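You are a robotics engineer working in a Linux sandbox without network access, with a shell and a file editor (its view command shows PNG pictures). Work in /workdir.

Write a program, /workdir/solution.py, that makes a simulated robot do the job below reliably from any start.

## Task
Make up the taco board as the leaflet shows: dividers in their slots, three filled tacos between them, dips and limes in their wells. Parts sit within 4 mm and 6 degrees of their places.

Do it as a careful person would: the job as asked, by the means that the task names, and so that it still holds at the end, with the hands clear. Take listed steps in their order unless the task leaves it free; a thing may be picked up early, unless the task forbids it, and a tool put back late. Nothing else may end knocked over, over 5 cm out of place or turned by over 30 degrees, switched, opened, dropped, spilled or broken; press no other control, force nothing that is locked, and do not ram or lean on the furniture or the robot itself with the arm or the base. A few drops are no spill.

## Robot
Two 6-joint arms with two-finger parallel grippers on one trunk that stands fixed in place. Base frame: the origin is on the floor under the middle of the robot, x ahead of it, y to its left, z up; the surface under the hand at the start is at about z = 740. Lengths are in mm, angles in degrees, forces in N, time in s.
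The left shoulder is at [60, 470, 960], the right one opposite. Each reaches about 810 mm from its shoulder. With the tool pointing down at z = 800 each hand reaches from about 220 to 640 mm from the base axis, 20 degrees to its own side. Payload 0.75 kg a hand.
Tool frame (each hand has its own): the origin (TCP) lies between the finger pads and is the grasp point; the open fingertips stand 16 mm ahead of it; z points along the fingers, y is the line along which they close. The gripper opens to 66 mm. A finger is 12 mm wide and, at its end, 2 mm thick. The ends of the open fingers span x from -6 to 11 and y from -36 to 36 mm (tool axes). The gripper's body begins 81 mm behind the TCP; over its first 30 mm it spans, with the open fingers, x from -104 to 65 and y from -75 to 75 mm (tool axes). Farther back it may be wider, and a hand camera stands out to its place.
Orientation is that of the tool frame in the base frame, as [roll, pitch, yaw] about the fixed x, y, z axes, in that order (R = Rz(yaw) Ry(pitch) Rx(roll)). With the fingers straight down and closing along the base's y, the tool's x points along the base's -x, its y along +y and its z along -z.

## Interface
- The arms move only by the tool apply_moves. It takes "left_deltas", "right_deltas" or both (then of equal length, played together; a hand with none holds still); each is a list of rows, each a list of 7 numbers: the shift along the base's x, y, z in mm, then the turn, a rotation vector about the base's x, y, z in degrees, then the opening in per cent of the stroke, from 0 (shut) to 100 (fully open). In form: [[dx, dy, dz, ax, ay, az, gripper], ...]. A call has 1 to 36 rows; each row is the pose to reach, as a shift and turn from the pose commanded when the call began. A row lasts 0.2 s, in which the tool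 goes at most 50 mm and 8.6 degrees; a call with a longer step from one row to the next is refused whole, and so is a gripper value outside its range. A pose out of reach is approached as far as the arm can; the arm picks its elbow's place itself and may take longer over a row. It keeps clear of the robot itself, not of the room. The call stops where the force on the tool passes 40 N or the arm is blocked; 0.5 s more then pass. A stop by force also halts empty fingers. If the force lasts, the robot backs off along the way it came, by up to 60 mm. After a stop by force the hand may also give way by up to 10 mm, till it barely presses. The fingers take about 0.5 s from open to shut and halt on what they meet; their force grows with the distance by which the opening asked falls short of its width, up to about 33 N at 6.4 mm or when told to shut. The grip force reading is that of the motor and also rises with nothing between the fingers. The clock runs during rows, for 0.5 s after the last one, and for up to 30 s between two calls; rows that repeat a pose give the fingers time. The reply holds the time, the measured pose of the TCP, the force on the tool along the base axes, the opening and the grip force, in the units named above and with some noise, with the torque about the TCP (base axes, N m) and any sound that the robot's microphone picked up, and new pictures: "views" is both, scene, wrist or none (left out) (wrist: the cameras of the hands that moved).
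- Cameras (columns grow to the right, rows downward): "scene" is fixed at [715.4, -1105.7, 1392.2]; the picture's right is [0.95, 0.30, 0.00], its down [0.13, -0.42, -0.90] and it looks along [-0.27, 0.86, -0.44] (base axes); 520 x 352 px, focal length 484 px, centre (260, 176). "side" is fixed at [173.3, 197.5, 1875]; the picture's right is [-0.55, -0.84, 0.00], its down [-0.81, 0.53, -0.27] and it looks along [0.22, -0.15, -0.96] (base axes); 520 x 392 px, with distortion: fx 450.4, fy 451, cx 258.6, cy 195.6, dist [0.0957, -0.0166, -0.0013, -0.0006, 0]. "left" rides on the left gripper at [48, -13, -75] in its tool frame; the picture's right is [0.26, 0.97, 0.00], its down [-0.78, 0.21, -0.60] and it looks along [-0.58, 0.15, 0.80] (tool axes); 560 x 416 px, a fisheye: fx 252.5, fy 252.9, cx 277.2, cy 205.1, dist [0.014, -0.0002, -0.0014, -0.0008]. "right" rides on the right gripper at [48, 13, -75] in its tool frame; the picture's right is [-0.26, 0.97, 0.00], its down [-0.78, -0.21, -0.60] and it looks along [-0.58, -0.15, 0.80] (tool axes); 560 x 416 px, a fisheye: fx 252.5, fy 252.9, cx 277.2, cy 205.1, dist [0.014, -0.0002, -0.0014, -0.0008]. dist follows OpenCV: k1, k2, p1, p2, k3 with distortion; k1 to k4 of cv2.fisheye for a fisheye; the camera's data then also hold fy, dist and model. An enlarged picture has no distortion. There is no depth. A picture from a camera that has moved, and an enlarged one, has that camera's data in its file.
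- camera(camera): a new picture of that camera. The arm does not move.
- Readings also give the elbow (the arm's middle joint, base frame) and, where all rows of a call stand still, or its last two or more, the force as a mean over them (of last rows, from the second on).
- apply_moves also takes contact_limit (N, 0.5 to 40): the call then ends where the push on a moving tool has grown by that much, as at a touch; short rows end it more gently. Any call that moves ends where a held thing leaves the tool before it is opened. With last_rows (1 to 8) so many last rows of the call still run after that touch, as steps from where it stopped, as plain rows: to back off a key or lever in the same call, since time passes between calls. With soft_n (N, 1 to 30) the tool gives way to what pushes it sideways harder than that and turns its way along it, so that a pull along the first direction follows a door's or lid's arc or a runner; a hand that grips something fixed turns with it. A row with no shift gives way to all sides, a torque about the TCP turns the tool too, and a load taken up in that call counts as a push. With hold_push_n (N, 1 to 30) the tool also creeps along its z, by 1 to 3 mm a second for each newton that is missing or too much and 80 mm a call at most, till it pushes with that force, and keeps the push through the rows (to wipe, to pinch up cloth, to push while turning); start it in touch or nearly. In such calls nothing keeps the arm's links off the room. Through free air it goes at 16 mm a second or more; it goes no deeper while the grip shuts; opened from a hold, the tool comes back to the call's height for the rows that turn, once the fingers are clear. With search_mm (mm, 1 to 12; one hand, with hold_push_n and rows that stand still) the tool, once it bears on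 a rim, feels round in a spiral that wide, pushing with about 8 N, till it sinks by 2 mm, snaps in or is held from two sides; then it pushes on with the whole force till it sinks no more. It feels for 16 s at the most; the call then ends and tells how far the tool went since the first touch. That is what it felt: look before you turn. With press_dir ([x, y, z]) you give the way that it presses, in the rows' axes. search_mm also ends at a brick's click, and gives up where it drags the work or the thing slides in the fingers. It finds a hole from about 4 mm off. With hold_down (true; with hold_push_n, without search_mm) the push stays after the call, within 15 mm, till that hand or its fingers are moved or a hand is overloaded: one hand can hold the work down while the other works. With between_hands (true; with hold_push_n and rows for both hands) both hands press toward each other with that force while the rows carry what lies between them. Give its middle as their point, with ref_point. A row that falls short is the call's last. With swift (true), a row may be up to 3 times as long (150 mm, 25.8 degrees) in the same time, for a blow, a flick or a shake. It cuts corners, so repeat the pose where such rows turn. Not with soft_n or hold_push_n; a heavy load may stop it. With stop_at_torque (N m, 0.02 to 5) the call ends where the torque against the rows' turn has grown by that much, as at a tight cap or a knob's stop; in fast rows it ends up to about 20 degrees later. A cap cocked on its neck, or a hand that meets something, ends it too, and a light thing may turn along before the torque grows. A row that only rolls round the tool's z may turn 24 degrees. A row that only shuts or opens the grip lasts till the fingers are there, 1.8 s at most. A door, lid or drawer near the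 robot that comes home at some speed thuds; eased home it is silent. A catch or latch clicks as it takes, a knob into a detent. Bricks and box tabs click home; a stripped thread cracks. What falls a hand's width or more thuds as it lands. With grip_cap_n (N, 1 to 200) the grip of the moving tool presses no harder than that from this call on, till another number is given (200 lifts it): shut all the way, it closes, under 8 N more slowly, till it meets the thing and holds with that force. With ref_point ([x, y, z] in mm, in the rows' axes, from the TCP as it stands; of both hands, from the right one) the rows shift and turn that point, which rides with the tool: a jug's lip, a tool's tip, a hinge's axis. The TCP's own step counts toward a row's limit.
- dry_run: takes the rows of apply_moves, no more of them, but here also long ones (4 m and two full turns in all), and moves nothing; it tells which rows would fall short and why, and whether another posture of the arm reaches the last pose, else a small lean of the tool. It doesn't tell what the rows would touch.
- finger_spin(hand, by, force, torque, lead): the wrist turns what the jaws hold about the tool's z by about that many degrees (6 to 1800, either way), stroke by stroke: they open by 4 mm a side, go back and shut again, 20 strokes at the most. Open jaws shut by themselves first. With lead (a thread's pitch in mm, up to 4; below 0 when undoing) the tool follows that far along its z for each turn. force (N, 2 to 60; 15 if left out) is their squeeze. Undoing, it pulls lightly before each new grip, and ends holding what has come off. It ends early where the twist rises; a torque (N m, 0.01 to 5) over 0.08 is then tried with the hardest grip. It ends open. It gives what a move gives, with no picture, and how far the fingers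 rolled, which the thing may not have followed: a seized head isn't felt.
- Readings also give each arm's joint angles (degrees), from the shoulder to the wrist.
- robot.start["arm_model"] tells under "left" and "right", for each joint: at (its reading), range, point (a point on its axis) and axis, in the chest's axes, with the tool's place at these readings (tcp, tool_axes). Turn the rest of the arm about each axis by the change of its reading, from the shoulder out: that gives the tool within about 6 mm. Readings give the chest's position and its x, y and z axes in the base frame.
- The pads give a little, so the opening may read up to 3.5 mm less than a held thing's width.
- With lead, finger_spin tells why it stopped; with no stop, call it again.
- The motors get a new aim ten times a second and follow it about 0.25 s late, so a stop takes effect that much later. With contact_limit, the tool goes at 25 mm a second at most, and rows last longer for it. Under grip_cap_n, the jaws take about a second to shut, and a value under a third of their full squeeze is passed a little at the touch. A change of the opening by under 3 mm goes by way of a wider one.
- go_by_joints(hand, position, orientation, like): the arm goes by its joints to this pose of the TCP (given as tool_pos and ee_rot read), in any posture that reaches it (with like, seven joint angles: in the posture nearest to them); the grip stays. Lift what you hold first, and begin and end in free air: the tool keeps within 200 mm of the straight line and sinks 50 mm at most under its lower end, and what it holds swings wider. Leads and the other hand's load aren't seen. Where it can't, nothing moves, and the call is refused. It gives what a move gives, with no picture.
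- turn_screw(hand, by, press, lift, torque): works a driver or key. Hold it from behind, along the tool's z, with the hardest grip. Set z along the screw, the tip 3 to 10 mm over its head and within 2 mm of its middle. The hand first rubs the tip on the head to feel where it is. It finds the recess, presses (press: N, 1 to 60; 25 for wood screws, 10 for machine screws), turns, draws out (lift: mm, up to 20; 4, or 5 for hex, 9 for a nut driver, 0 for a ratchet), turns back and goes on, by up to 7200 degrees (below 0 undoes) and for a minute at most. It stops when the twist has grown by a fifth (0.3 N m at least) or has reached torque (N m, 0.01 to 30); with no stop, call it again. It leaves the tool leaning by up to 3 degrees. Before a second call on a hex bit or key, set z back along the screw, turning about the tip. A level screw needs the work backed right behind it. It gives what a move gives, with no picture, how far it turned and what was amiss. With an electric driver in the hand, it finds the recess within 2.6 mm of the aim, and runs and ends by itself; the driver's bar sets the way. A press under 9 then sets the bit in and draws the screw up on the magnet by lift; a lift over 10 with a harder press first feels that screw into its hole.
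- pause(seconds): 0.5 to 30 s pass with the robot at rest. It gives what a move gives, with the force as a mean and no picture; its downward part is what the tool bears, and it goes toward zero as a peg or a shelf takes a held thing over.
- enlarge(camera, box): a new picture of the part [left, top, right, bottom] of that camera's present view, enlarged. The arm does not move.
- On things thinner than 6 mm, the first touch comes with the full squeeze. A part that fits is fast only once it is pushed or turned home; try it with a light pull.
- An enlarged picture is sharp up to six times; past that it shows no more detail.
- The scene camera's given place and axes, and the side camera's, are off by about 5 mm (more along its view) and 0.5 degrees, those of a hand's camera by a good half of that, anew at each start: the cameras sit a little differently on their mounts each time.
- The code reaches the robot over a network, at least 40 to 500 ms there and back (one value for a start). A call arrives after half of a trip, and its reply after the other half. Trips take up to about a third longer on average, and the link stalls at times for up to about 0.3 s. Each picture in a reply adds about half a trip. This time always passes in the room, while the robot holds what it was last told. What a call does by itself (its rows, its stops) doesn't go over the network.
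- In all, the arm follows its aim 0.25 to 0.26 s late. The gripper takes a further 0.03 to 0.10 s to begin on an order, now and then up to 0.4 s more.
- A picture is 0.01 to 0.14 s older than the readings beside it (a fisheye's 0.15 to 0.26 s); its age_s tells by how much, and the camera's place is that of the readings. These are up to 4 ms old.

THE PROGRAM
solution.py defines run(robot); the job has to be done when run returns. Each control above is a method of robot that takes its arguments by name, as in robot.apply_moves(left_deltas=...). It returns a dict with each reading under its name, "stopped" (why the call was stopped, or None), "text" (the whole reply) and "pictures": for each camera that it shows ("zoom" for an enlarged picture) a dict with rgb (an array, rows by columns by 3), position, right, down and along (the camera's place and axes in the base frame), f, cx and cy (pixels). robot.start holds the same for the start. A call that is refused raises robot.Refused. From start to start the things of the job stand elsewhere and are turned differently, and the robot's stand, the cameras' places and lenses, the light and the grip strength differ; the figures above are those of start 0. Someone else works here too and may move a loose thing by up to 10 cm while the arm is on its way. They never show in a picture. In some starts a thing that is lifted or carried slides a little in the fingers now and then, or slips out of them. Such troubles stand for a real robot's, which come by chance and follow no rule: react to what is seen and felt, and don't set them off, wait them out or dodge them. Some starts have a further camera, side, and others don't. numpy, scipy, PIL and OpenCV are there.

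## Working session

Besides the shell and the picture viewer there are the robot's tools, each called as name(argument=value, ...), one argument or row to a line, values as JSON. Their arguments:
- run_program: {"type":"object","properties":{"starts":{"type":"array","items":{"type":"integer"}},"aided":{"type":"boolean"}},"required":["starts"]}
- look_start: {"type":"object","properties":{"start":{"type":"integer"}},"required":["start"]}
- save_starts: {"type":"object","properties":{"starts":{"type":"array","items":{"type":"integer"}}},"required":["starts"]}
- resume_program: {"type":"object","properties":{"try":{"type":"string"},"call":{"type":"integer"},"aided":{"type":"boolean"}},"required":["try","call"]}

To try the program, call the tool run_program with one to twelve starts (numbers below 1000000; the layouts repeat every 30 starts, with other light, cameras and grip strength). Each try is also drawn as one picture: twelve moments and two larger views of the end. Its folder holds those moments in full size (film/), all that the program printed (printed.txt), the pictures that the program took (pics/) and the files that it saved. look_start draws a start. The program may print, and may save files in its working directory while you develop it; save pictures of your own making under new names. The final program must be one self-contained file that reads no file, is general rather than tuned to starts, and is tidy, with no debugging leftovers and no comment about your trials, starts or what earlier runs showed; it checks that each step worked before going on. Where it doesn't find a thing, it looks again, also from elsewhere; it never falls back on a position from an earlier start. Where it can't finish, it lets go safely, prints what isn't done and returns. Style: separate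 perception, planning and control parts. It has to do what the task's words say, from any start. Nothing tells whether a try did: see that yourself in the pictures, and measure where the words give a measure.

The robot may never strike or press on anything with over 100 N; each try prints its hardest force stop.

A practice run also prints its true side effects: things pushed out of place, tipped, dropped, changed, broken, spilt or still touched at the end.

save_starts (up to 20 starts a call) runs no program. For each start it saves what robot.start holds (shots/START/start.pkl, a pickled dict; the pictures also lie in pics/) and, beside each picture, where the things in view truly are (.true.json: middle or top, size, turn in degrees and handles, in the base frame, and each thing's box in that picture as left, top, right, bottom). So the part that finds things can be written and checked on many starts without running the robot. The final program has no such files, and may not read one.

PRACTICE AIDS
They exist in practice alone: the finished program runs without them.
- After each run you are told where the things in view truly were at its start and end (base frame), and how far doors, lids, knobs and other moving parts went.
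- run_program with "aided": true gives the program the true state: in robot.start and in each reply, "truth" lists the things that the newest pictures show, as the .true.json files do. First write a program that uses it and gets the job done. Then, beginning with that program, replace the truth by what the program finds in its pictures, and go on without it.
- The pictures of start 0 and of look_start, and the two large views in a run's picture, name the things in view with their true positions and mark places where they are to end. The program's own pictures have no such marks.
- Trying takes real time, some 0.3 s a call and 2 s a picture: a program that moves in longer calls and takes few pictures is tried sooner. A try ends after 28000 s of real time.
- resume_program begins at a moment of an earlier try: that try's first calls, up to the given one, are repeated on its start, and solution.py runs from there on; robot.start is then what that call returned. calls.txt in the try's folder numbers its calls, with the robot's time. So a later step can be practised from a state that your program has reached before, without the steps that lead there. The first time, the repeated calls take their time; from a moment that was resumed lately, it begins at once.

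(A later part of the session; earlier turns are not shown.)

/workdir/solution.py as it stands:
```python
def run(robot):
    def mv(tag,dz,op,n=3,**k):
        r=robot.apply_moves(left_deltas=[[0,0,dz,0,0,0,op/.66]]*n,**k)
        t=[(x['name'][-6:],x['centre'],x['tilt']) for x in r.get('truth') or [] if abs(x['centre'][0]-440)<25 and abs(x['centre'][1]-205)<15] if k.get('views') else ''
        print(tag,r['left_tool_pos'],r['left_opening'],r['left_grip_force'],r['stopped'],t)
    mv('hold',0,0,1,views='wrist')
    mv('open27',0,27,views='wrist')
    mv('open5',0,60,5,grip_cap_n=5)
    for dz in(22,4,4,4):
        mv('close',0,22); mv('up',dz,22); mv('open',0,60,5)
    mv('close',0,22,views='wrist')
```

```bash
cd /workdir && ls && ls src tmp runs && wc -l src/* && cat build.sh && cat src/a_geometry.py src/b_things.py
```

```text
__pycache__
build.sh
pics
runs
shots
solution.py
src
start0
tmp
runs:
003_start0
005_start0
005_start10
005_start3
005_start8
006_start25
007_start2
007_start25
007_start4
008_start60
008_start62
009_start61
009_start63
009_start67
009_start69
009_start72
009_start74
009_start75
009_start79
009_start82
009_start86
009_start87
009_start89
010_start61
011_start3
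012_start3

src:
a_geometry.py
b_things.py
c_arm.py
d_perception.py
d_scene.py
e_planning.py
f_control.py
g_job.py
z_dev.py

tmp:
a.png
b.png
bfit.py
boot.pkl
boot.py
cal.pkl
cal2.pkl
cam.py
col.py
collect.py
cols.pkl
des.py
det.pkl
dev.py
exp.py
fine.py
fing.py
fing2.py
fr.py
fr2.py
fr3.py
fr4.py
fr5.py
furn.pkl
kin.py
layouts.pkl
lib0.py
mont.py
o0.png
o1.png
o2.png
ov.py
p1.py
p10.py
p11.py
p12.py
p2.py
p3.py
p4.py
p5.py
p6.py
p7.py
p8.py
p9.py
paths.py
plot.py
q0.py
q1.py
q2.py
show.py
sk.py
t1.py
t10.py
t2.py
t3.py
t4.py
t5.py
t6.py
t7.py
t8.py
t9.py
   82 src/a_geometry.py
  159 src/b_things.py
   77 src/c_arm.py
  280 src/d_perception.py
  203 src/d_scene.py
  293 src/e_planning.py
  128 src/f_control.py
  162 src/g_job.py
   26 src/z_dev.py
 1410 total
#!/bin/bash
cd /workdir
if [ "$1" = final ]; then cat src/[a-y]_*.py | grep -v '#DEV' > solution.py; else cat src/[a-z]_*.py > solution.py; fi
python3 -m py_compile solution.py && wc -l solution.py
"""Make up the taco board as the leaflet shows.

Parts of this file: geometry, models of the things and the arms, perception,
planning, control, and the job itself.  Lengths are in mm and angles in degrees;
a pose is a 4 x 4 matrix in the robot's base frame.
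"""
import itertools
from dataclasses import dataclass, field

import cv2
import numpy as np
from scipy.optimize import least_squares
from scipy.spatial import ConvexHull
from scipy.spatial.transform import Rotation

# =============================================================================
# Geometry
# =============================================================================

X, Y, Z = range(3)
inv = np.linalg.inv
norm = np.linalg.norm


def shift(x=0.0, y=0.0, z=0.0):
    offset = np.stack(np.broadcast_arrays(x, y, z), -1)
    pose = np.tile(np.eye(4), offset.shape[:-1] + (1, 1))
    pose[..., :3, 3] = offset
    return pose


def turn(axis, degrees):
    angle, i, j = np.radians(degrees), (axis + 1) % 3, (axis + 2) % 3
    pose = np.tile(np.eye(4), np.shape(angle) + (1, 1))
    pose[..., i, i] = pose[..., j, j] = np.cos(angle)
    pose[..., j, i], pose[..., i, j] = np.sin(angle), -np.sin(angle)
    return pose


def apply(pose, points):
    return points @ np.swapaxes(pose[..., :3, :3], -1, -2) + pose[..., None, :3, 3]


def origin(pose):
    return pose[..., :3, 3]


def heading(pose):
    return np.degrees(np.arctan2(pose[..., 1, 0], pose[..., 0, 0]))


def level(pose, height):
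    """The upright pose at that height with the same place and heading."""
    return shift(*origin(pose)[:2], height) @ turn(Z, heading(pose))


def unit(vectors):
    return vectors / np.maximum(norm(vectors, axis=-1, keepdims=True), 1e-9)


def wrap(degrees, period=360.0):
    return (degrees + period / 2) % period - period / 2


def nudged(pose, step):
    """The pose shifted by step[:3] and turned by step[3:], both in its own axes."""
    change = shift(*step[:3])
    change[:3, :3] = Rotation.from_rotvec(step[3:], degrees=True).as_matrix()
    return pose @ change


def step_between(start, end):
    """The step that nudges one pose into the other."""
    change = inv(start) @ end
    rotation = Rotation.from_matrix(change[..., :3, :3]).as_rotvec(degrees=True)
    return np.concatenate([origin(change), rotation], -1)


def grid(*axes):
    return np.stack(np.meshgrid(*axes, indexing="ij"), -1).reshape(-1, len(axes)).astype(float)


# =============================================================================
# Models of the things
# =============================================================================

TABLE = 740.0
TRAY_FLOOR = 4.0
BOARD_TOP = 24.0
WELL_DEPTH = 10.0
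SLOT_DEPTH = 14.0


def rectangle(length, width):
    return np.array([[-1, -1], [1, -1], [1, 1], [-1, 1]]) * [length / 2, width / 2]


def circle(diameter, sides=32):
    angles = np.arange(sides) * 2 * np.pi / sides
    return np.column_stack([np.cos(angles), np.sin(angles)]) * diameter / 2


def segment(chord, rise):
    """A slice's outline about the middle of its bounding box, the round side toward -y."""
    radius = (chord ** 2 / 4 + rise ** 2) / (2 * rise)
    angles = np.linspace(-1, 1, 15) * np.arcsin(chord / 2 / radius)
    return np.column_stack([radius * np.sin(angles), radius * (1 - np.cos(angles)) - rise / 2])


def prism(outline, *heights):
    return np.vstack([np.column_stack([outline, np.full(len(outline), z)]) for z in heights])


def hull_planes(corners):
    return np.unique(ConvexHull(corners).equations.round(5), axis=0)


class Shape:
    """A rigid form of convex pieces that stands on z = 0, with samples along its edges.

    Planes bound each piece; covers bound it with all the room beneath it.
    Each sample has a point, a direction and the normals of the two faces that meet
    there.  Holes are outlines in the top face, of which only the rims are sampled.
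    """

    def __init__(self, *pieces, holes=(), pitch=2.5):
        self.pieces = pieces
        self.corners = np.vstack(pieces)
        self.planes = [hull_planes(corners) for corners in pieces]
        self.covers = [hull_planes(np.vstack([corners, corners * [1, 1, 0] - [0, 0, 500]])) for corners in pieces]
        self.size = np.ptp(self.corners, axis=0)
        self.radius = norm(self.corners[:, :2], axis=1).max()
        self.footprint = self.corners[ConvexHull(self.corners[:, :2]).vertices, :2]
        edges = [edge + (False,) for corners in pieces for edge in self._creases(corners)]
        for hole in holes:
            rim, up = prism(hole, self.size[Z]), np.eye(3)[Z]
            edges += [(a, b, up, unit(np.cross(up, b - a)), True) for a, b in zip(rim, np.roll(rim, -1, 0))]
        samples = []
        for a, b, first, second, is_rim in edges:
            count = max(1, round(norm(b - a) / pitch))
            samples += [(a + (b - a) * (i + 0.5) / count, unit(b - a), (first, second), is_rim) for i in range(count)]
        self.points, self.directions, self.normals, self.rims = map(np.array, zip(*samples))
        self.sharp = (self.normals[:, 0] * self.normals[:, 1]).sum(1) < 0.6

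    @staticmethod
    def _creases(corners):
        hull = ConvexHull(corners)
        for face, neighbours in enumerate(hull.neighbors):
            for opposite, other in enumerate(neighbours):
                first, second = hull.equations[[face, other], :3]
                if face < other and first @ second < 0.9999:
                    yield (*corners[np.delete(hull.simplices[face], opposite)], first, second)


def shell_shape(length=124.0, foot=33.7, mouth=51.0, height=59.0, end=4.0, wall=1.8):
    angles = np.linspace(0, np.pi, 17)
    x = np.append(length / 2 * np.cos(angles), [-length / 2, length / 2])
    z = np.append(end + (height - end) * np.sin(angles), [0, 0])
    y = (foot + (mouth - foot) * z / height) / 2
    side = np.vstack([np.column_stack([x, y - inset, z]) for inset in (0, wall)])
    return Shape(side, side * [1, -1, 1], prism(rectangle(length, foot), 0, wall))


def lime_shape(diameter=46.0, height=26.0, foot=29.0):
    angles = np.linspace(0, np.arccos(foot / diameter), 4)
    return Shape(np.vstack([prism(circle(diameter * np.cos(a), 24), height * (1 - np.sin(a) / np.sin(angles[-1])))
                            for a in angles]))


def tray_shape(length=350.0, width=280.0, height=14.0, rim=5.0):
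    ends = [rectangle(rim, width) + [side * (length - rim) / 2, 0] for side in (1, -1)]
    sides = [rectangle(length, rim) + [0, side * (width - rim) / 2] for side in (1, -1)]
    return Shape(*[prism(outline, 0, height) for outline in ends + sides],
                 prism(rectangle(length, width), 0, TRAY_FLOOR), pitch=12.0)


@dataclass(eq=False)
class Kind:
    """A sort of thing: its form, its colours, and the turn after which it looks the same (0: round)."""

    name: str
    shape: Shape
    period: float
    colours: tuple
    face: tuple = ()


CUP = Shape(prism(circle(54.0), 0, 34.0))
SLICE = Shape(prism(segment(58.0, 25.0), 0, 12.0))

DIVIDER = Kind("divider", Shape(prism(rectangle(70.0, 18.0), 0, 44.0)), 180, ("beech",))
SHELL = Kind("shell", shell_shape(), 180, ("maize",))
MEAT = Kind("meat", Shape(prism(rectangle(97.0, 23.0), 0, 19.0)), 180, ("meat",))
CHEESE = Kind("cheese", Shape(prism(rectangle(84.0, 24.0), 0, 12.0)), 180, ("cheese",))
TOMATO = Kind("tomato slice", SLICE, 360, ("red",))
AVOCADO = Kind("avocado slice", SLICE, 360, ("green",))
LIME = Kind("lime", lime_shape(), 0, ("green",))
CREAM = Kind("cream dip", CUP, 0, ("white",))
SALSA = Kind("salsa dip", CUP, 0, ("white", "red"), face=("red",))

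SLOTS = [(33.0, y) for y in (136.0, 68.0, 0.0, -68.0)]
LIME_WELLS = [(-74.0, 102.0), (-74.0, -34.0)]
DIP_WELLS = [(60.0, -120.0), (-58.0, -120.0)]
HOLES = ([rectangle(71.6, 19.6) + at for at in SLOTS] + [circle(43.6) + at for at in LIME_WELLS]
         + [circle(55.6) + at for at in DIP_WELLS])

BOARD = Kind("board", Shape(prism(rectangle(220.0, 320.0), 0, BOARD_TOP), holes=HOLES, pitch=4.0), 360, ("walnut",))
TRAY = Kind("tray", tray_shape(), 180, ("grey",))
SHEET = np.column_stack([rectangle(150.0, 421.0), [3.0, 266.0, 266.0, 3.0]])
LEAFLET = Kind("leaflet", Shape(np.vstack([SHEET, SHEET * [1, 1, 0]]), pitch=20.0), 360, ("white",))
BIN_RIM = prism(rectangle(286.0, 185.0), 71.0)
BINS = Kind("row of bins", Shape(prism(rectangle(590.0, 190.0) + [150, 0], 0, 74.0),
                                 prism(rectangle(220.0, 150.0), 0, 130.0), pitch=50.0), 360, ("plastic",))
WALL = Kind("wall", Shape(prism(rectangle(2000.0, 400.0) + [0, 200], 0, 1000.0), pitch=500.0), 360, ())
BEAM = Kind("robot's beam", Shape(prism(rectangle(350.0, 1300.0), 0, 92.0), pitch=500.0), 360, ())


FLOORS = {TRAY: TRAY_FLOOR, BOARD: BOARD_TOP}


@dataclass(eq=False)
class Place:
    """Where a part belongs, in the board's frame."""

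    kind: Kind
    pose: np.ndarray


def leaflet_steps():
    """The leaflet's steps in their order; the places within a step may be filled in any order."""
    tacos = [(33.0, y) for y in (102.0, 34.0, -34.0)]

    def step(kinds, spots, height):
        return [Place(kind, shift(*spot, BOARD_TOP + height)) for kind, spot in zip(kinds, spots)]

    return [step([DIVIDER] * 4, SLOTS, -SLOT_DEPTH),
            step([SHELL] * 3, tacos, 0.0),
            step([MEAT] * 3, tacos, 2.0),
            step([CHEESE] * 3, tacos, 21.0),
            step([TOMATO, AVOCADO, TOMATO], tacos, 33.0),
            step([LIME, LIME, SALSA, CREAM], LIME_WELLS + DIP_WELLS, -WELL_DEPTH)]
```

```bash
cd /workdir && cat src/c_arm.py src/d_perception.py
```

```text
# =============================================================================
# Model of an arm
# =============================================================================

# The hand frame lies between the fingertips: z points back to the wrist, x away
# from the hand's camera, y along the closing line.
TOOL_TO_HAND = shift(z=16.0) @ turn(Y, 180.0)
UPPER_ARM, FOREARM, HAND_LENGTH = 305.9, 300.0, 215.7
STROKE = 66.0

# How far an arm may differ from its readings: joint zeros, place of the shoulder,
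# place and turn of the hand's camera.
ERROR_SPREAD = np.array([1.5, 1.0, 1.0, 3.0, 2.0, 3.0] + [7.0, 7.0, 4.0] + [2.5, 2.5, 4.0] + [0.3] * 3)


class ArmModel:
    """Kinematics of one arm, as read from its motors and as it truly stands."""

    def __init__(self, side, start):
        self.side = side
        self.sign = 1 if side == "left" else -1
        self.shoulder = np.array([60.0, 470.0 * self.sign, 960.0])
        self.errors = np.zeros(len(ERROR_SPREAD))
        self.balance = np.ones(3)
        picture = start["pictures"][side]
        camera = shift(*picture["position"])
        camera[:3, :3] = Rotation.from_matrix(
            np.transpose([picture["right"], picture["down"], picture["along"]])).as_matrix()
        self.nominal_mount = inv(self.read_pose(start)) @ camera

    def read_pose(self, reply):
        tool = shift(*reply[self.side + "_tool_pos"])
        tool[:3, :3] = Rotation.from_euler("xyz", reply[self.side + "_ee_rot"], degrees=True).as_matrix()
        return tool @ TOOL_TO_HAND

    def forward(self, joints):
        q = np.moveaxis(joints, -1, 0)
        return (shift(*self.shoulder) @ turn(Z, q[0]) @ turn(Y, q[1]) @ shift(z=UPPER_ARM)
                @ turn(Y, q[2]) @ shift(z=FOREARM) @ turn(Z, q[3]) @ turn(Y, q[4]) @ turn(Z, q[5])
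                @ shift(z=HAND_LENGTH) @ turn(Y, 180.0))

    def inverse(self, pose):
        x, y, z = np.moveaxis(origin(pose) + HAND_LENGTH * pose[..., :3, Z] - self.shoulder, -1, 0)
        bend = (x * x + y * y + z * z - UPPER_ARM ** 2 - FOREARM ** 2) / (2 * UPPER_ARM * FOREARM)
        elbow = np.arccos(np.clip(bend, -1, 1))
        lift = np.arctan2(np.hypot(x, y), z) - np.arctan2(FOREARM * np.sin(elbow), UPPER_ARM + FOREARM * np.cos(elbow))
        swing = np.arctan2(y, x)
        wrist = turn(Y, -np.degrees(lift + elbow)) @ turn(Z, -np.degrees(swing)) @ pose @ turn(Y, 180.0)
        return np.degrees(np.stack([swing, lift, elbow,
                                    np.arctan2(wrist[..., 1, 2], wrist[..., 0, 2]),
                                    np.arccos(np.clip(wrist[..., 2, 2], -1, 1)),
                                    np.arctan2(wrist[..., 2, 1], -wrist[..., 2, 0])], -1))

    def hand(self, joints, errors=None):
        """True pose of the hand at these joint readings."""
        errors = self.errors if errors is None else errors
        return shift(*errors[6:9]) @ self.forward(joints + errors[:6])

    def mount(self, errors=None):
        """True pose of the camera in the hand frame."""
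        return nudged(self.nominal_mount, (self.errors if errors is None else errors)[9:])

    def camera(self, joints, errors=None):
        return self.hand(joints, errors) @ self.mount(errors)

    def joints_for(self, pose):
        """Joint readings at which the hand truly has this pose."""
        return self.inverse(shift(*-self.errors[6:9]) @ pose) - self.errors[:6]

    def slack(self, pose):
        """Degrees left to the nearest joint limit, stretched elbow or straight wrist."""
        joints = self.joints_for(pose)
        low = np.array([-80.0, -40.0, 15.0, -110.0, 10.0, -168.0])
        high = np.array([80.0, 80.5, 163.0, 110.0, 120.0, 168.0])
        return np.minimum(joints - low, high - joints).min(-1)


# =============================================================================
# Perception
# =============================================================================

BOARD_COLOUR = np.array([143.0, 100.0, 73.0])

# Typical colours of each material, from shaded to glaring, under a light that gives the board its colour.
SWATCHES = {
    "beech": [(120, 92, 60), (149, 128, 96), (221, 180, 124), (244, 210, 154), (255, 240, 190)],
    "maize": [(100, 72, 15), (132, 88, 14), (142, 105, 31), (188, 150, 56), (225, 185, 65), (236, 216, 112)],
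    "meat": [(68, 36, 25), (110, 54, 29), (136, 72, 46), (150, 90, 70), (185, 105, 68)],
    "cheese": [(140, 88, 20), (203, 140, 42), (243, 177, 70), (252, 195, 95), (255, 221, 116), (255, 248, 155),
               (255, 252, 190)],
    "red": [(146, 35, 20), (175, 58, 33), (220, 80, 45), (236, 105, 62), (252, 132, 96)],
    "green": [(45, 72, 15), (70, 130, 35), (107, 142, 51), (180, 208, 85), (212, 224, 122), (236, 245, 165),
              (246, 254, 195)],
    "white": [(164, 151, 136), (185, 180, 178), (230, 216, 199), (220, 228, 240), (254, 252, 244)],
    "walnut": [(60, 38, 25), (94, 65, 49), (142, 93, 62), (146, 104, 78), (130, 102, 90), (185, 130, 95)],
    "grey": [(73, 70, 68), (98, 97, 98), (131, 128, 127), (129, 131, 142), (170, 168, 174)],
    "table": [(133, 102, 70), (151, 109, 66), (189, 147, 96), (194, 159, 116), (220, 172, 115)],
    "plastic": [(45, 75, 100), (70, 110, 145), (110, 150, 195), (185, 125, 135), (135, 85, 90)],
    "dark": [(45, 43, 43), (20, 20, 20)],
}
BACKGROUNDS = ("walnut", "grey", "table")
OPPONENT = np.array([[1 / 3, 1 / 3, 1 / 3], [1.0, -1.0, 0.0], [0.0, 1.0, -1.0]], np.float32)
COLOUR_SPREAD = np.array([0.25, 0.05, 0.09])


def opponent(rgb):
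    """Brightness, redness and yellowness on a logarithmic scale."""
    return np.log(np.asarray(rgb, np.float32) + 15) @ OPPONENT.T


def material_tables():
    """For each material, how likely each cell of the colour cube is to show it."""
    cells = opponent(grid(*[np.arange(3, 256, 6)] * 3)) / COLOUR_SPREAD
    likeness = {name: np.max([(1 + ((cells - swatch) ** 2).sum(1) / 8) ** -5
                              for swatch in opponent(swatches) / COLOUR_SPREAD], 0)
                for name, swatches in SWATCHES.items()}
    rivalry = {name: value * (1.0 if name in BACKGROUNDS else 0.15) for name, value in likeness.items()}
    total = sum(rivalry.values()) + 1e-3
    return {name: (value / (value + total - rivalry[name])).astype(np.float32) for name, value in likeness.items()}


MATERIALS = material_tables()

FINGER_WEDGE = np.array([[side * (7 + 0.25 * z), y, z] for z in (-0.7, 68.0)
                         for y in (0.085 * z, 2.5 + 0.42 * z) for side in (1, -1)])
FINGER_ROOT = np.array([[side * x, y, z] for x, z in ((20, 56), (26, 59), (27.5, 64), (25, 72), (20, 115))
                        for y in (6, 29) for side in (1, -1)])


def placed_planes(planes, pose):
    normals = planes[:, :3] @ pose[:3, :3].T
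    return np.column_stack([normals, planes[:, 3] - normals @ origin(pose)])


def hits(planes, eye, points, before=1.0):
    """Whether the lines of sight enter a convex piece before that share of the way to the points."""
    slopes = (points - eye) @ planes[:, :3].T + 1e-9
    shares = -(planes[:, :3] @ eye + planes[:, 3]) / slopes
    entry = np.where(slopes < 0, shares, 0).max(1)
    return entry < np.minimum(np.where(slopes > 0, shares, np.inf).min(1), before)


def sample(image, pixels):
    flat = pixels.reshape(-1, pixels.shape[-2], 2).astype(np.float32)
    values = cv2.remap(image, flat, None, cv2.INTER_LINEAR, borderMode=cv2.BORDER_REPLICATE)
    return values.reshape(pixels.shape[:-1] + image.shape[2:])


@dataclass(eq=False)
class Thing:
    kind: Kind
    pose: np.ndarray

    @property
    def middle(self):
        return apply(self.pose, np.array([[0, 0, self.kind.shape.size[Z] / 2]]))[0]


class View:
    """One picture of a hand's fisheye camera, and where it was taken from."""

    FIELD = 1.07

    def __init__(self, arm, joints, opening, picture):
        self.arm, self.joints, self.opening, self.rgb = arm, joints, opening, picture["rgb"]
        self.focal = np.array([picture["f"], picture.get("fy", picture["f"])])
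        self.centre = np.array([picture["cx"], picture["cy"]])
        self.distortion = np.append(np.asarray(picture["dist"])[::-1], 1.0)
        self.tones = opponent(cv2.GaussianBlur(self.rgb.astype(np.float32), (0, 0), 0.6)) * np.float32([1, 2, 1.2])
        across, down = (cv2.Sobel(self.tones, -1, *order, scale=1 / 8) for order in ((1, 0), (0, 1)))
        doubled = np.dstack([(across ** 2 - down ** 2).sum(2), 2 * (across * down).sum(2)])
        self.grain = cv2.GaussianBlur(doubled / (norm(doubled, axis=2, keepdims=True) + 0.04 ** 2), (0, 0), 0.8)
        self.refresh()

    def refresh(self):
        """Take over the arm's present calibration and white balance."""
        self.hand, self.camera = self.arm.hand(self.joints), self.arm.camera(self.joints)
        self.eye = origin(self.camera)
        balanced = np.where(self.rgb < 250, np.minimum(self.rgb * self.arm.balance, 255), self.rgb)
        self.cells = (balanced // 6).astype(np.int32) @ np.int32([43 * 43, 43, 1])
        rows, columns = np.indices(self.rgb.shape[:2])
        free = (norm((np.dstack([columns, rows]) - self.centre) / self.focal, axis=2) < self.FIELD).astype(np.uint8)
        for piece, side in itertools.product((FINGER_WEDGE, FINGER_ROOT), (1, -1)):
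            corners = apply(self.hand, (piece + [0, self.opening / 2, 0]) * [1, side, 1])
            pixels = self.project((corners + corners[:, None]).reshape(-1, 3) / 2)
            cv2.fillConvexPoly(free, cv2.convexHull(pixels.round().astype(np.int32)), 0)
        self.free = cv2.erode(free, np.ones((7, 7)), borderValue=0).astype(np.float32)

    def project(self, points):
        local = (points - self.eye) @ self.camera[:3, :3]
        off_axis = np.maximum(np.hypot(local[..., 0], local[..., 1]), 1e-9)
        angle = np.minimum(np.arctan2(off_axis, local[..., 2]), 1.5)
        stretch = angle * np.polyval(self.distortion, angle ** 2) / off_axis
        return local[..., :2] * stretch[..., None] * self.focal + self.centre

    def material(self, names):
        return sum(MATERIALS[name] for name in names)[self.cells]

    def shows(self, points, others=()):
        """Which points lie in the picture, hidden by neither the fingers nor the other things."""
        shown = sample(self.free, self.project(points)) > 0.9
        centre = points.mean(0)
        sight, extent = centre - self.eye, norm(points - centre, axis=1).max()
        for thing in others:
            nearest = self.eye + sight * np.clip((thing.middle - self.eye) @ sight / (sight @ sight), 0, 1)
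            if norm(thing.middle - nearest) < extent + norm(thing.kind.shape.size) / 2:
                for planes in thing.kind.shape.planes:
                    shown &= ~hits(placed_planes(planes, thing.pose) - [0, 0, 0, 0.5], self.eye, points, 0.985)
        return shown


class Contour:
    """The edges of a shape as a view would show them, and how they move with its pose."""

    def __init__(self, view, kind, pose, others):
        shape = kind.shape
        eye = apply(inv(pose), view.eye[None])[0]
        sights = unit(eye - shape.points)
        facing = np.einsum("nij,nj->ni", shape.normals, sights)
        boundary = (facing[:, 0] > 0) != (facing[:, 1] > 0)
        index = np.flatnonzero(boundary | (shape.sharp & (facing.min(1) > np.where(shape.rims, 0, 0.12))))
        for planes in shape.planes:
            index = index[~hits(planes + [0, 0, 0, 0.1], eye, shape.points[index], 1.0)]
        shown = view.shows(apply(pose, shape.points[index]), others)
        self.share = shown.mean()
        index = index[shown]
        self.count = len(index)
        points, self.rims = shape.points[index], shape.rims[index]
        outward = unit(np.cross(shape.directions[index], sights[index]))
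        outward *= np.where((outward * shape.normals[index, 1]).sum(1) * self.rims
                            + (outward * shape.normals[index].sum(1)).sum(1) * ~self.rims < 0, -1, 1)[:, None]
        self.outline = boundary[index] & ~self.rims
        for planes in shape.planes:
            self.outline &= ~hits(planes, eye, points + outward, np.inf)
        self.pixels = view.project(apply(pose, points))
        by_shift = np.stack([view.project(apply(pose, points + axis * 0.1)) - self.pixels
                             for axis in np.eye(3)], -1) / 0.1
        self.motion = np.concatenate([by_shift, np.radians(np.cross(points[:, None], by_shift))], -1)
        along = np.einsum("nij,nj->ni", by_shift, shape.directions[index])
        self.weights = np.minimum(norm(along, axis=1) * 1.5, 1.0)
        self.along = unit(along)
        self.across = self.along[:, ::-1] * [1, -1]
        self.across *= np.sign(np.einsum("ni,nij,nj->n", self.across, by_shift, outward))[:, None]

    def likeness(self, view, material, steps):
        """How well the picture's edges and colours agree with the contour after each step."""
        pixels = self.pixels + (self.motion @ steps.T).transpose(2, 0, 1)
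        x, y = self.across.T
        score = (sample(view.grain, pixels) * np.column_stack([x * x - y * y, 2 * x * y])).sum(2)
        if self.outline.any():
            rim, across = pixels[:, self.outline], 2.0 * self.across[self.outline]
            score[:, self.outline] += sample(material, rim - across) - sample(material, rim + across)
        return score @ self.weights / self.weights.sum()

    def contrast(self, material):
        """How much more of its material the picture shows inside the outline than around it."""
        if not self.outline.any():
            return 0.0
        rim, across = self.pixels[self.outline], self.across[self.outline]
        inside = rim + (rim.mean(0) - rim) * np.array([0.15, 0.35, 0.6])[:, None, None]
        return sample(material, inside).mean() - sample(material, rim + 4 * across).mean()

    def edges(self, view, material, reach):
        """Offsets and strengths of the picture's edges on a line across each sample."""
        offsets = np.arange(-reach - 2, reach + 2.1, 0.5)
        lines = self.pixels[:, None] + offsets[:, None] * self.across[:, None]
        tones = sum(sample(view.tones, lines + side * self.along[:, None]) for side in (-1.2, 0, 1.2)) / 3
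        slope = np.gradient(tones, 0.5, axis=1)
        strength = np.where(self.rims[:, None], -slope[..., 0], norm(slope, axis=2))
        before, at, after = strength[:, 3:-5], strength[:, 4:-4], strength[:, 5:-3]
        peaks = (at >= before) & (at > after) & (at > 0)
        places = offsets[4:-4] + 0.25 * (before - after) / np.minimum(before - 2 * at + after, -1e-6) * peaks
        own = sample(material, lines)
        fitting = np.where(self.outline[:, None], np.clip(0.6 + own[:, :-8] - own[:, 8:], 0.15, 1.0), 0.8)
        return places, peaks * fitting * at ** 2 / (at ** 2 + 0.028 ** 2)


@dataclass
class Match:
    """A pose found in a view: how firmly (information), on how much of the thing (share), and how well."""

    pose: np.ndarray
    information: np.ndarray = field(default_factory=lambda: np.zeros((6, 6)))
    share: float = 0.0
    support: float = 0.0
    colour: float = 0.0

    @property
    def quality(self):
        return self.support + 0.7 * self.colour


def search(view, kind, pose, others, span):
    """The best pose on a grid of steps within the span along each of the six axes."""
    contour = Contour(view, kind, pose, others)
    if contour.count < 8:
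        return pose
    pace = np.sqrt((contour.motion ** 2).sum(1).mean(0))
    counts = np.minimum(np.ceil(np.asarray(span) * pace / 1.5), 9).astype(int)
    steps = grid(*[np.linspace(-limit, limit, 2 * count + 1) for limit, count in zip(span, counts)])
    scores = contour.likeness(view, view.material(kind.colours), steps)
    return nudged(pose, steps[np.argmax(scores - 0.03 * ((steps / np.maximum(span, 1e-9)) ** 2).sum(1))])


def fit(view, kind, pose, others, spread, expected=None, reaches=(4.0, 2.5, 2.0)):
    """Move the pose till its edges lie on the picture's, held near the expected pose by the spread."""
    material = view.material(kind.colours)
    expected = pose if expected is None else expected
    stiffness = np.diag(1 / np.square(spread))
    for reach in reaches:
        contour = Contour(view, kind, pose, others)
        if contour.count < 8:
            return Match(pose)
        places, strengths = contour.edges(view, material, reach)
        motion = np.einsum("ni,nij->nj", contour.across, contour.motion)
        astray, step, rows = step_between(expected, pose), np.zeros(6), np.arange(contour.count)
        for width in reach * np.array([0.7, 0.5, 0.4]):
            nearness = strengths / (1 + ((places - (motion @ step)[:, None]) / width) ** 2) ** 2
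            best = nearness.argmax(1)
            weighted = motion.T * nearness[rows, best] * contour.weights
            step = np.linalg.solve(weighted @ motion + stiffness, weighted @ places[rows, best] - stiffness @ astray)
        pose = nudged(pose, step)
    return Match(pose, weighted @ motion, contour.share, np.average(nearness.max(1), weights=contour.weights),
                 contour.contrast(material))


def likely_poses(kind, views, most):
    """Poses on the table at which the views show a patch of the kind's colour and outline."""
    shape = kind.shape
    pitch = max(3.0, shape.radius / 30)
    xs, ys = np.arange(130, 950, pitch), np.arange(-760, 900, pitch)
    top = shape.size[Z] * (0.6 if kind is SHELL else 1.0)
    points = grid(xs, ys, [TABLE + TRAY_FLOOR / 2 + top]).reshape(len(xs), len(ys), 3)
    total, weight = 0.0, 1e-3
    for view in views:
        pixels = view.project(points)
        trust = sample(view.free, pixels) * ((view.eye[Z] - points[..., Z]) / norm(view.eye - points, axis=2)) ** 4
        total, weight = total + trust * sample(view.material(kind.face or kind.colours), pixels), weight + trust
    plan = (total / weight).astype(np.float32)
    yaws = np.arange(0, kind.period or 1, np.clip(600 / shape.radius, 4, 15))
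    half = int(shape.radius / pitch) + 4
    responses = []
    for yaw in yaws:
        inside = np.zeros((2 * half + 1,) * 2, np.float32)
        outline = shape.footprint @ turn(Z, yaw)[:2, :2].T / pitch + half
        cv2.fillConvexPoly(inside, (outline[:, ::-1] * 16).round().astype(np.int32), 1, shift=4)
        around = cv2.dilate(inside, np.ones((5, 5))) - inside
        responses.append(cv2.filter2D(plan, -1, inside / inside.sum() - around / around.sum()))
    best, best_yaw = np.max(responses, 0), np.argmax(responses, 0)
    poses = []
    while len(poses) < most and best.max() > 0.08:
        i, j = np.unravel_index(best.argmax(), best.shape)
        poses.append(shift(xs[i], ys[j], TABLE) @ turn(Z, yaws[best_yaw[i, j]]))
        cv2.circle(best, (int(j), int(i)), int(0.7 * shape.radius / pitch), 0, -1)
    return poses
```

```bash
cd /workdir && cat src/d_scene.py
```

```text
def sight_board(view, guesses, others=()):
    """The board in a view whose camera may be far from where it is thought to be, or None."""
    for guess in guesses:
        for span in (0.0, 20.0):
            start = search(view, BOARD, guess, others, [span, span, 0, 0, 0, span / 3.5])
            match = fit(view, BOARD, start, others, [20, 20, 10, 3, 3, 5], reaches=(10, 8, 6, 4, 3, 2, 2))
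            if match.support > 0.41 and match.share > 0.25:
                return match
    return None


def board_guesses(views):
    for pose in likely_poses(BOARD, views, 2):
        yield from (pose, pose @ turn(Z, 180))


def adjust(arms, sightings, board):
    """Find the arms' errors and the level board's pose that explain all sightings of the board."""
    count = len(ERROR_SPREAD)
    groups = []
    for index, arm in enumerate(arms):
        own = [(view.joints, seen, weight) for view, (seen, weight) in sightings.items() if view.arm is arm]
        if own:
            groups.append((arm, slice(index * count, (index + 1) * count), *map(np.array, zip(*own))))

    def board_at(values):
        return board @ shift(*100 * values[-3:-1]) @ turn(Z, 30 * values[-1])

    def misfits(values):
        parts = [values]
        for arm, own, joints, seen, weights in groups:
            steps = step_between(board_at(values), arm.camera(joints, values[own] * ERROR_SPREAD) @ seen)
            parts.append((weights @ steps[..., None]).ravel())
        return np.concatenate(parts)

    values = np.concatenate([arm.errors / ERROR_SPREAD for arm in arms] + [np.zeros(3)])
    for loss in ("linear", "soft_l1"):
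        values = least_squares(misfits, values, loss=loss, f_scale=2.0, ftol=1e-3).x
    for arm, own, *_ in groups:
        arm.errors = values[own] * ERROR_SPREAD
    return board_at(values)


def calibrate(arms, views, board=None):
    """Calibrate the arms and their cameras' colours on the board; returns its pose and the views that show it."""
    sightings = {}
    for view in views + views:
        if view in sightings:
            continue
        view.refresh()
        match = sight_board(view, itertools.chain([] if board is None else [board], board_guesses([view])))
        if match:
            doubt = 2 * inv(match.information + 1e-3 * np.eye(6)) + np.diag([0.3, 0.3, 0.3, 0.15, 0.15, 0.1]) ** 2
            sightings[view] = inv(view.camera) @ match.pose, inv(np.linalg.cholesky(doubt))
            board = adjust(arms, sightings, level(match.pose, TABLE) if board is None else board)
    for arm in {view.arm for view in sightings}:
        top = apply(board, grid(np.arange(-100, 101, 10), np.arange(-150, 151, 10), [BOARD_TOP]))
        colours = [sample(view.rgb, view.project(top))[view.shows(top)] for view in sightings if view.arm is arm]
        gains = BOARD_COLOUR / np.median(np.vstack(colours), 0)
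        arm.balance = gains / gains.mean()
    for view in views:
        view.refresh()
    return board, list(sightings)


def best_views(views, kind, pose, others, most):
    """The views that show most of a thing at this pose, nearest and steepest first."""
    corners = apply(pose, kind.shape.points[::5])

    def merit(view):
        sight = view.eye - origin(pose)
        return view.shows(corners, others).mean() ** 3 * unit(sight)[Z] ** 2 * 300 / norm(sight)

    merits = {view: merit(view) for view in views}
    ranked = sorted(views, key=merits.get, reverse=True)[:most]
    return [view for view in ranked if merits[view] > max(0.02, 0.25 * merits[ranked[0]])]


def examine(kind, pose, views, others):
    """Fit a standing thing in the best view, and rate it by that view and the next best."""
    matches = []
    for view in best_views(views, kind, pose, others, 3):
        spin = 1e-3 if kind.period == 0 else 1.0
        if matches:
            matches.append(fit(view, kind, matches[0].pose, others, [2, 2, 1.5, 0.3, 0.3, 1.5 * spin]))
        else:
            reach = max(6.0, kind.shape.radius / 12)
            start = search(view, kind, pose, others, [reach, reach, 0, 0, 0, 9 * bool(kind.period)])
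            matches.append(fit(view, kind, start, others, [6, 6, 1.5, 0.3, 0.3, 8 * spin]))
    if not matches:
        return Match(pose)
    return Match(matches[0].pose, matches[0].information, matches[0].share,
                 np.mean([match.support for match in matches]), np.mean([match.colour for match in matches]))


def overlap(first, second):
    outlines = [apply(thing.pose, prism(thing.kind.shape.footprint, 0))[:, :2].astype(np.float32)
                for thing in (first, second)]
    return cv2.intersectConvexConvex(*outlines)[0] > 0.2 * min(map(cv2.contourArea, outlines))


def grounded(pose, things):
    """The pose, set on the table or on the tray or board that lies beneath it."""
    height = TABLE
    for thing in things:
        if thing.kind in FLOORS and np.all(abs(origin(inv(thing.pose) @ pose)[:2]) < thing.kind.shape.size[:2] / 2):
            height = TABLE + FLOORS[thing.kind]
    return level(pose, height)


def detect(wanted, views, known, least=0.6):
    """Things on the table beside the known ones, best first, of each kind as many as are wanted at most."""
    candidates = [(examine(kind, grounded(pose, known), views, known), kind)
                  for kind in set(wanted) for pose in likely_poses(kind, views, 2 * wanted.count(kind) + 6)]
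    found, wanted = [], list(wanted)
    for match, kind in sorted(candidates, key=lambda candidate: -candidate[0].quality):
        thing = Thing(kind, grounded(match.pose, known))
        if kind in wanted and match.quality > least:
            if not any(overlap(thing, other) for other in known + found if other.kind is not TRAY):
                wanted.remove(kind)
                found.append(thing)
                note("found", kind.name, origin(thing.pose), heading(thing.pose), match.quality)  #DEV
    return found


def frame_scores(kind, frame, poses, views, margin):
    """How clearly an edge runs, and the kind's colour ends, along a four-sided frame at each pose."""
    sides = np.roll(frame, -1, 0) - frame
    outline = (frame + sides * np.linspace(0.12, 0.88, 5 if margin > 10 else 12)[:, None, None]).reshape(-1, 3)
    inward = np.resize(unit(np.roll(sides, -1, 0)), outline.shape) * margin
    total, weight = 0.0, 0.05
    for view in views:
        material = view.material(kind.colours)
        inner, outer = (view.project(apply(poses, outline + side * inward)) for side in (1, -1))
        trust = sample(view.free, inner) * sample(view.free, outer) * norm(inner - outer, axis=2) ** 2 / margin ** 2
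        score = sample(material, inner) - sample(material, outer)
        if margin < 10:
            score += np.tanh(3 * norm(sample(view.tones, inner) - sample(view.tones, outer), axis=2))
        total, weight = total + trust * score, weight + trust
    return (total / weight).mean(1)


def find_frames(kind, frame, yaws, count, views):
    """Large things that show a four-sided frame, such as a rim, by a search from coarse to fine."""
    x, y, yaw = grid(np.arange(280, 900, 25), np.arange(-700, 850, 25), yaws).T
    poses = shift(x, y, TABLE) @ turn(Z, yaw)
    scores = frame_scores(kind, frame, poses, views, 22.0)
    things = []
    while len(things) < count and scores.max() > 0.25:
        pose = poses[scores.argmax()]
        scores[norm(origin(poses) - origin(pose), axis=1) < 1.5 * kind.shape.radius] = 0
        for span, margin in ((30, 12.0), (14, 6.0), (6, 3.5)):
            x, y, yaw = grid(*[np.linspace(-span, span, 7)] * 3).T
            near = pose @ shift(x, y) @ turn(Z, yaw / 3)
            pose = near[frame_scores(kind, frame, near, views, margin).argmax()]
        things.append(Thing(kind, pose))
    return things


def find_furniture(views):
    bins = find_frames(BINS, BIN_RIM, (0,), 2, views)
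    walls = [Thing(WALL, shift(0, origin(row.pose)[Y] + 100, TABLE)) for row in bins if origin(row.pose)[Y] > 0]
    return (find_frames(TRAY, prism(rectangle(*TRAY.shape.size[:2]), TRAY.shape.size[Z]), (0, 90), 2, views)
            + find_frames(LEAFLET, SHEET, (-12, 0, 12), 1, views) + bins + walls + [Thing(BEAM, shift(z=TABLE))])


class Scene:
    """What is known to stand on the table, kept up to date from the views."""

    def __init__(self, board, furniture):
        self.board, self.furniture = Thing(BOARD, board), furniture
        self.loose, self.placed = [], {}

    def things(self, *without):
        return [thing for thing in [self.board, *self.furniture, *self.loose, *self.placed.values()]
                if thing not in without]

    def locate(self, part, view):
        """A standing part near its known pose, as this view has it; None if it isn't there."""
        kind, others, spin = part.kind, self.things(part), 1.0 if part.kind.period else 1e-3
        start = search(view, kind, part.pose, others, [8, 8, 0, 0, 0, 6 * bool(kind.period)])
        match = fit(view, kind, start, others, [8, 8, 3, 0.2, 0.2, 6 * spin], part.pose, (5.0, 3.5, 2.5, 2.0))
        sketch("locate", view, kind, part.pose, match, others)  #DEV
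        return match.pose if match.quality > 0.55 and match.support > 0.33 and match.share > 0.5 else None

    def locate_held(self, kind, pose, view):
        """A part in the fingers near the given pose; it may have slid."""
        spin = 1.0 if kind.period else 1e-3
        firm = fit(view, kind, pose, [], [1.5, 0.8, 1.0, 0.3, 0.4, 1.0 * spin], reaches=(5.0, 3.5, 2.5))
        start = search(view, kind, pose, [], [8, 0, 6, 0, 0, 0])
        slid = fit(view, kind, start, [], [8, 1, 6, 0.5, 4, 3 * spin], pose, (8.0, 5.0, 3.5, 2.5))
        match = slid if slid.support > firm.support + 0.07 else firm
        sketch("held" + ("-slid" if match is slid else ""), view, kind, pose, match, [])  #DEV
        return match.pose if match.support > 0.22 else None

    def locate_board(self, view, held=()):
        """The board as this view has it."""
        others = self.things(self.board) + list(held)
        match = fit(view, BOARD, self.board.pose, others, [1.0, 1.0, 0.6, 0.1, 0.1, 0.25], reaches=(5.0, 3.5, 2.5))
        sketch("board", view, BOARD, self.board.pose, match, others)  #DEV
        return match.pose
```

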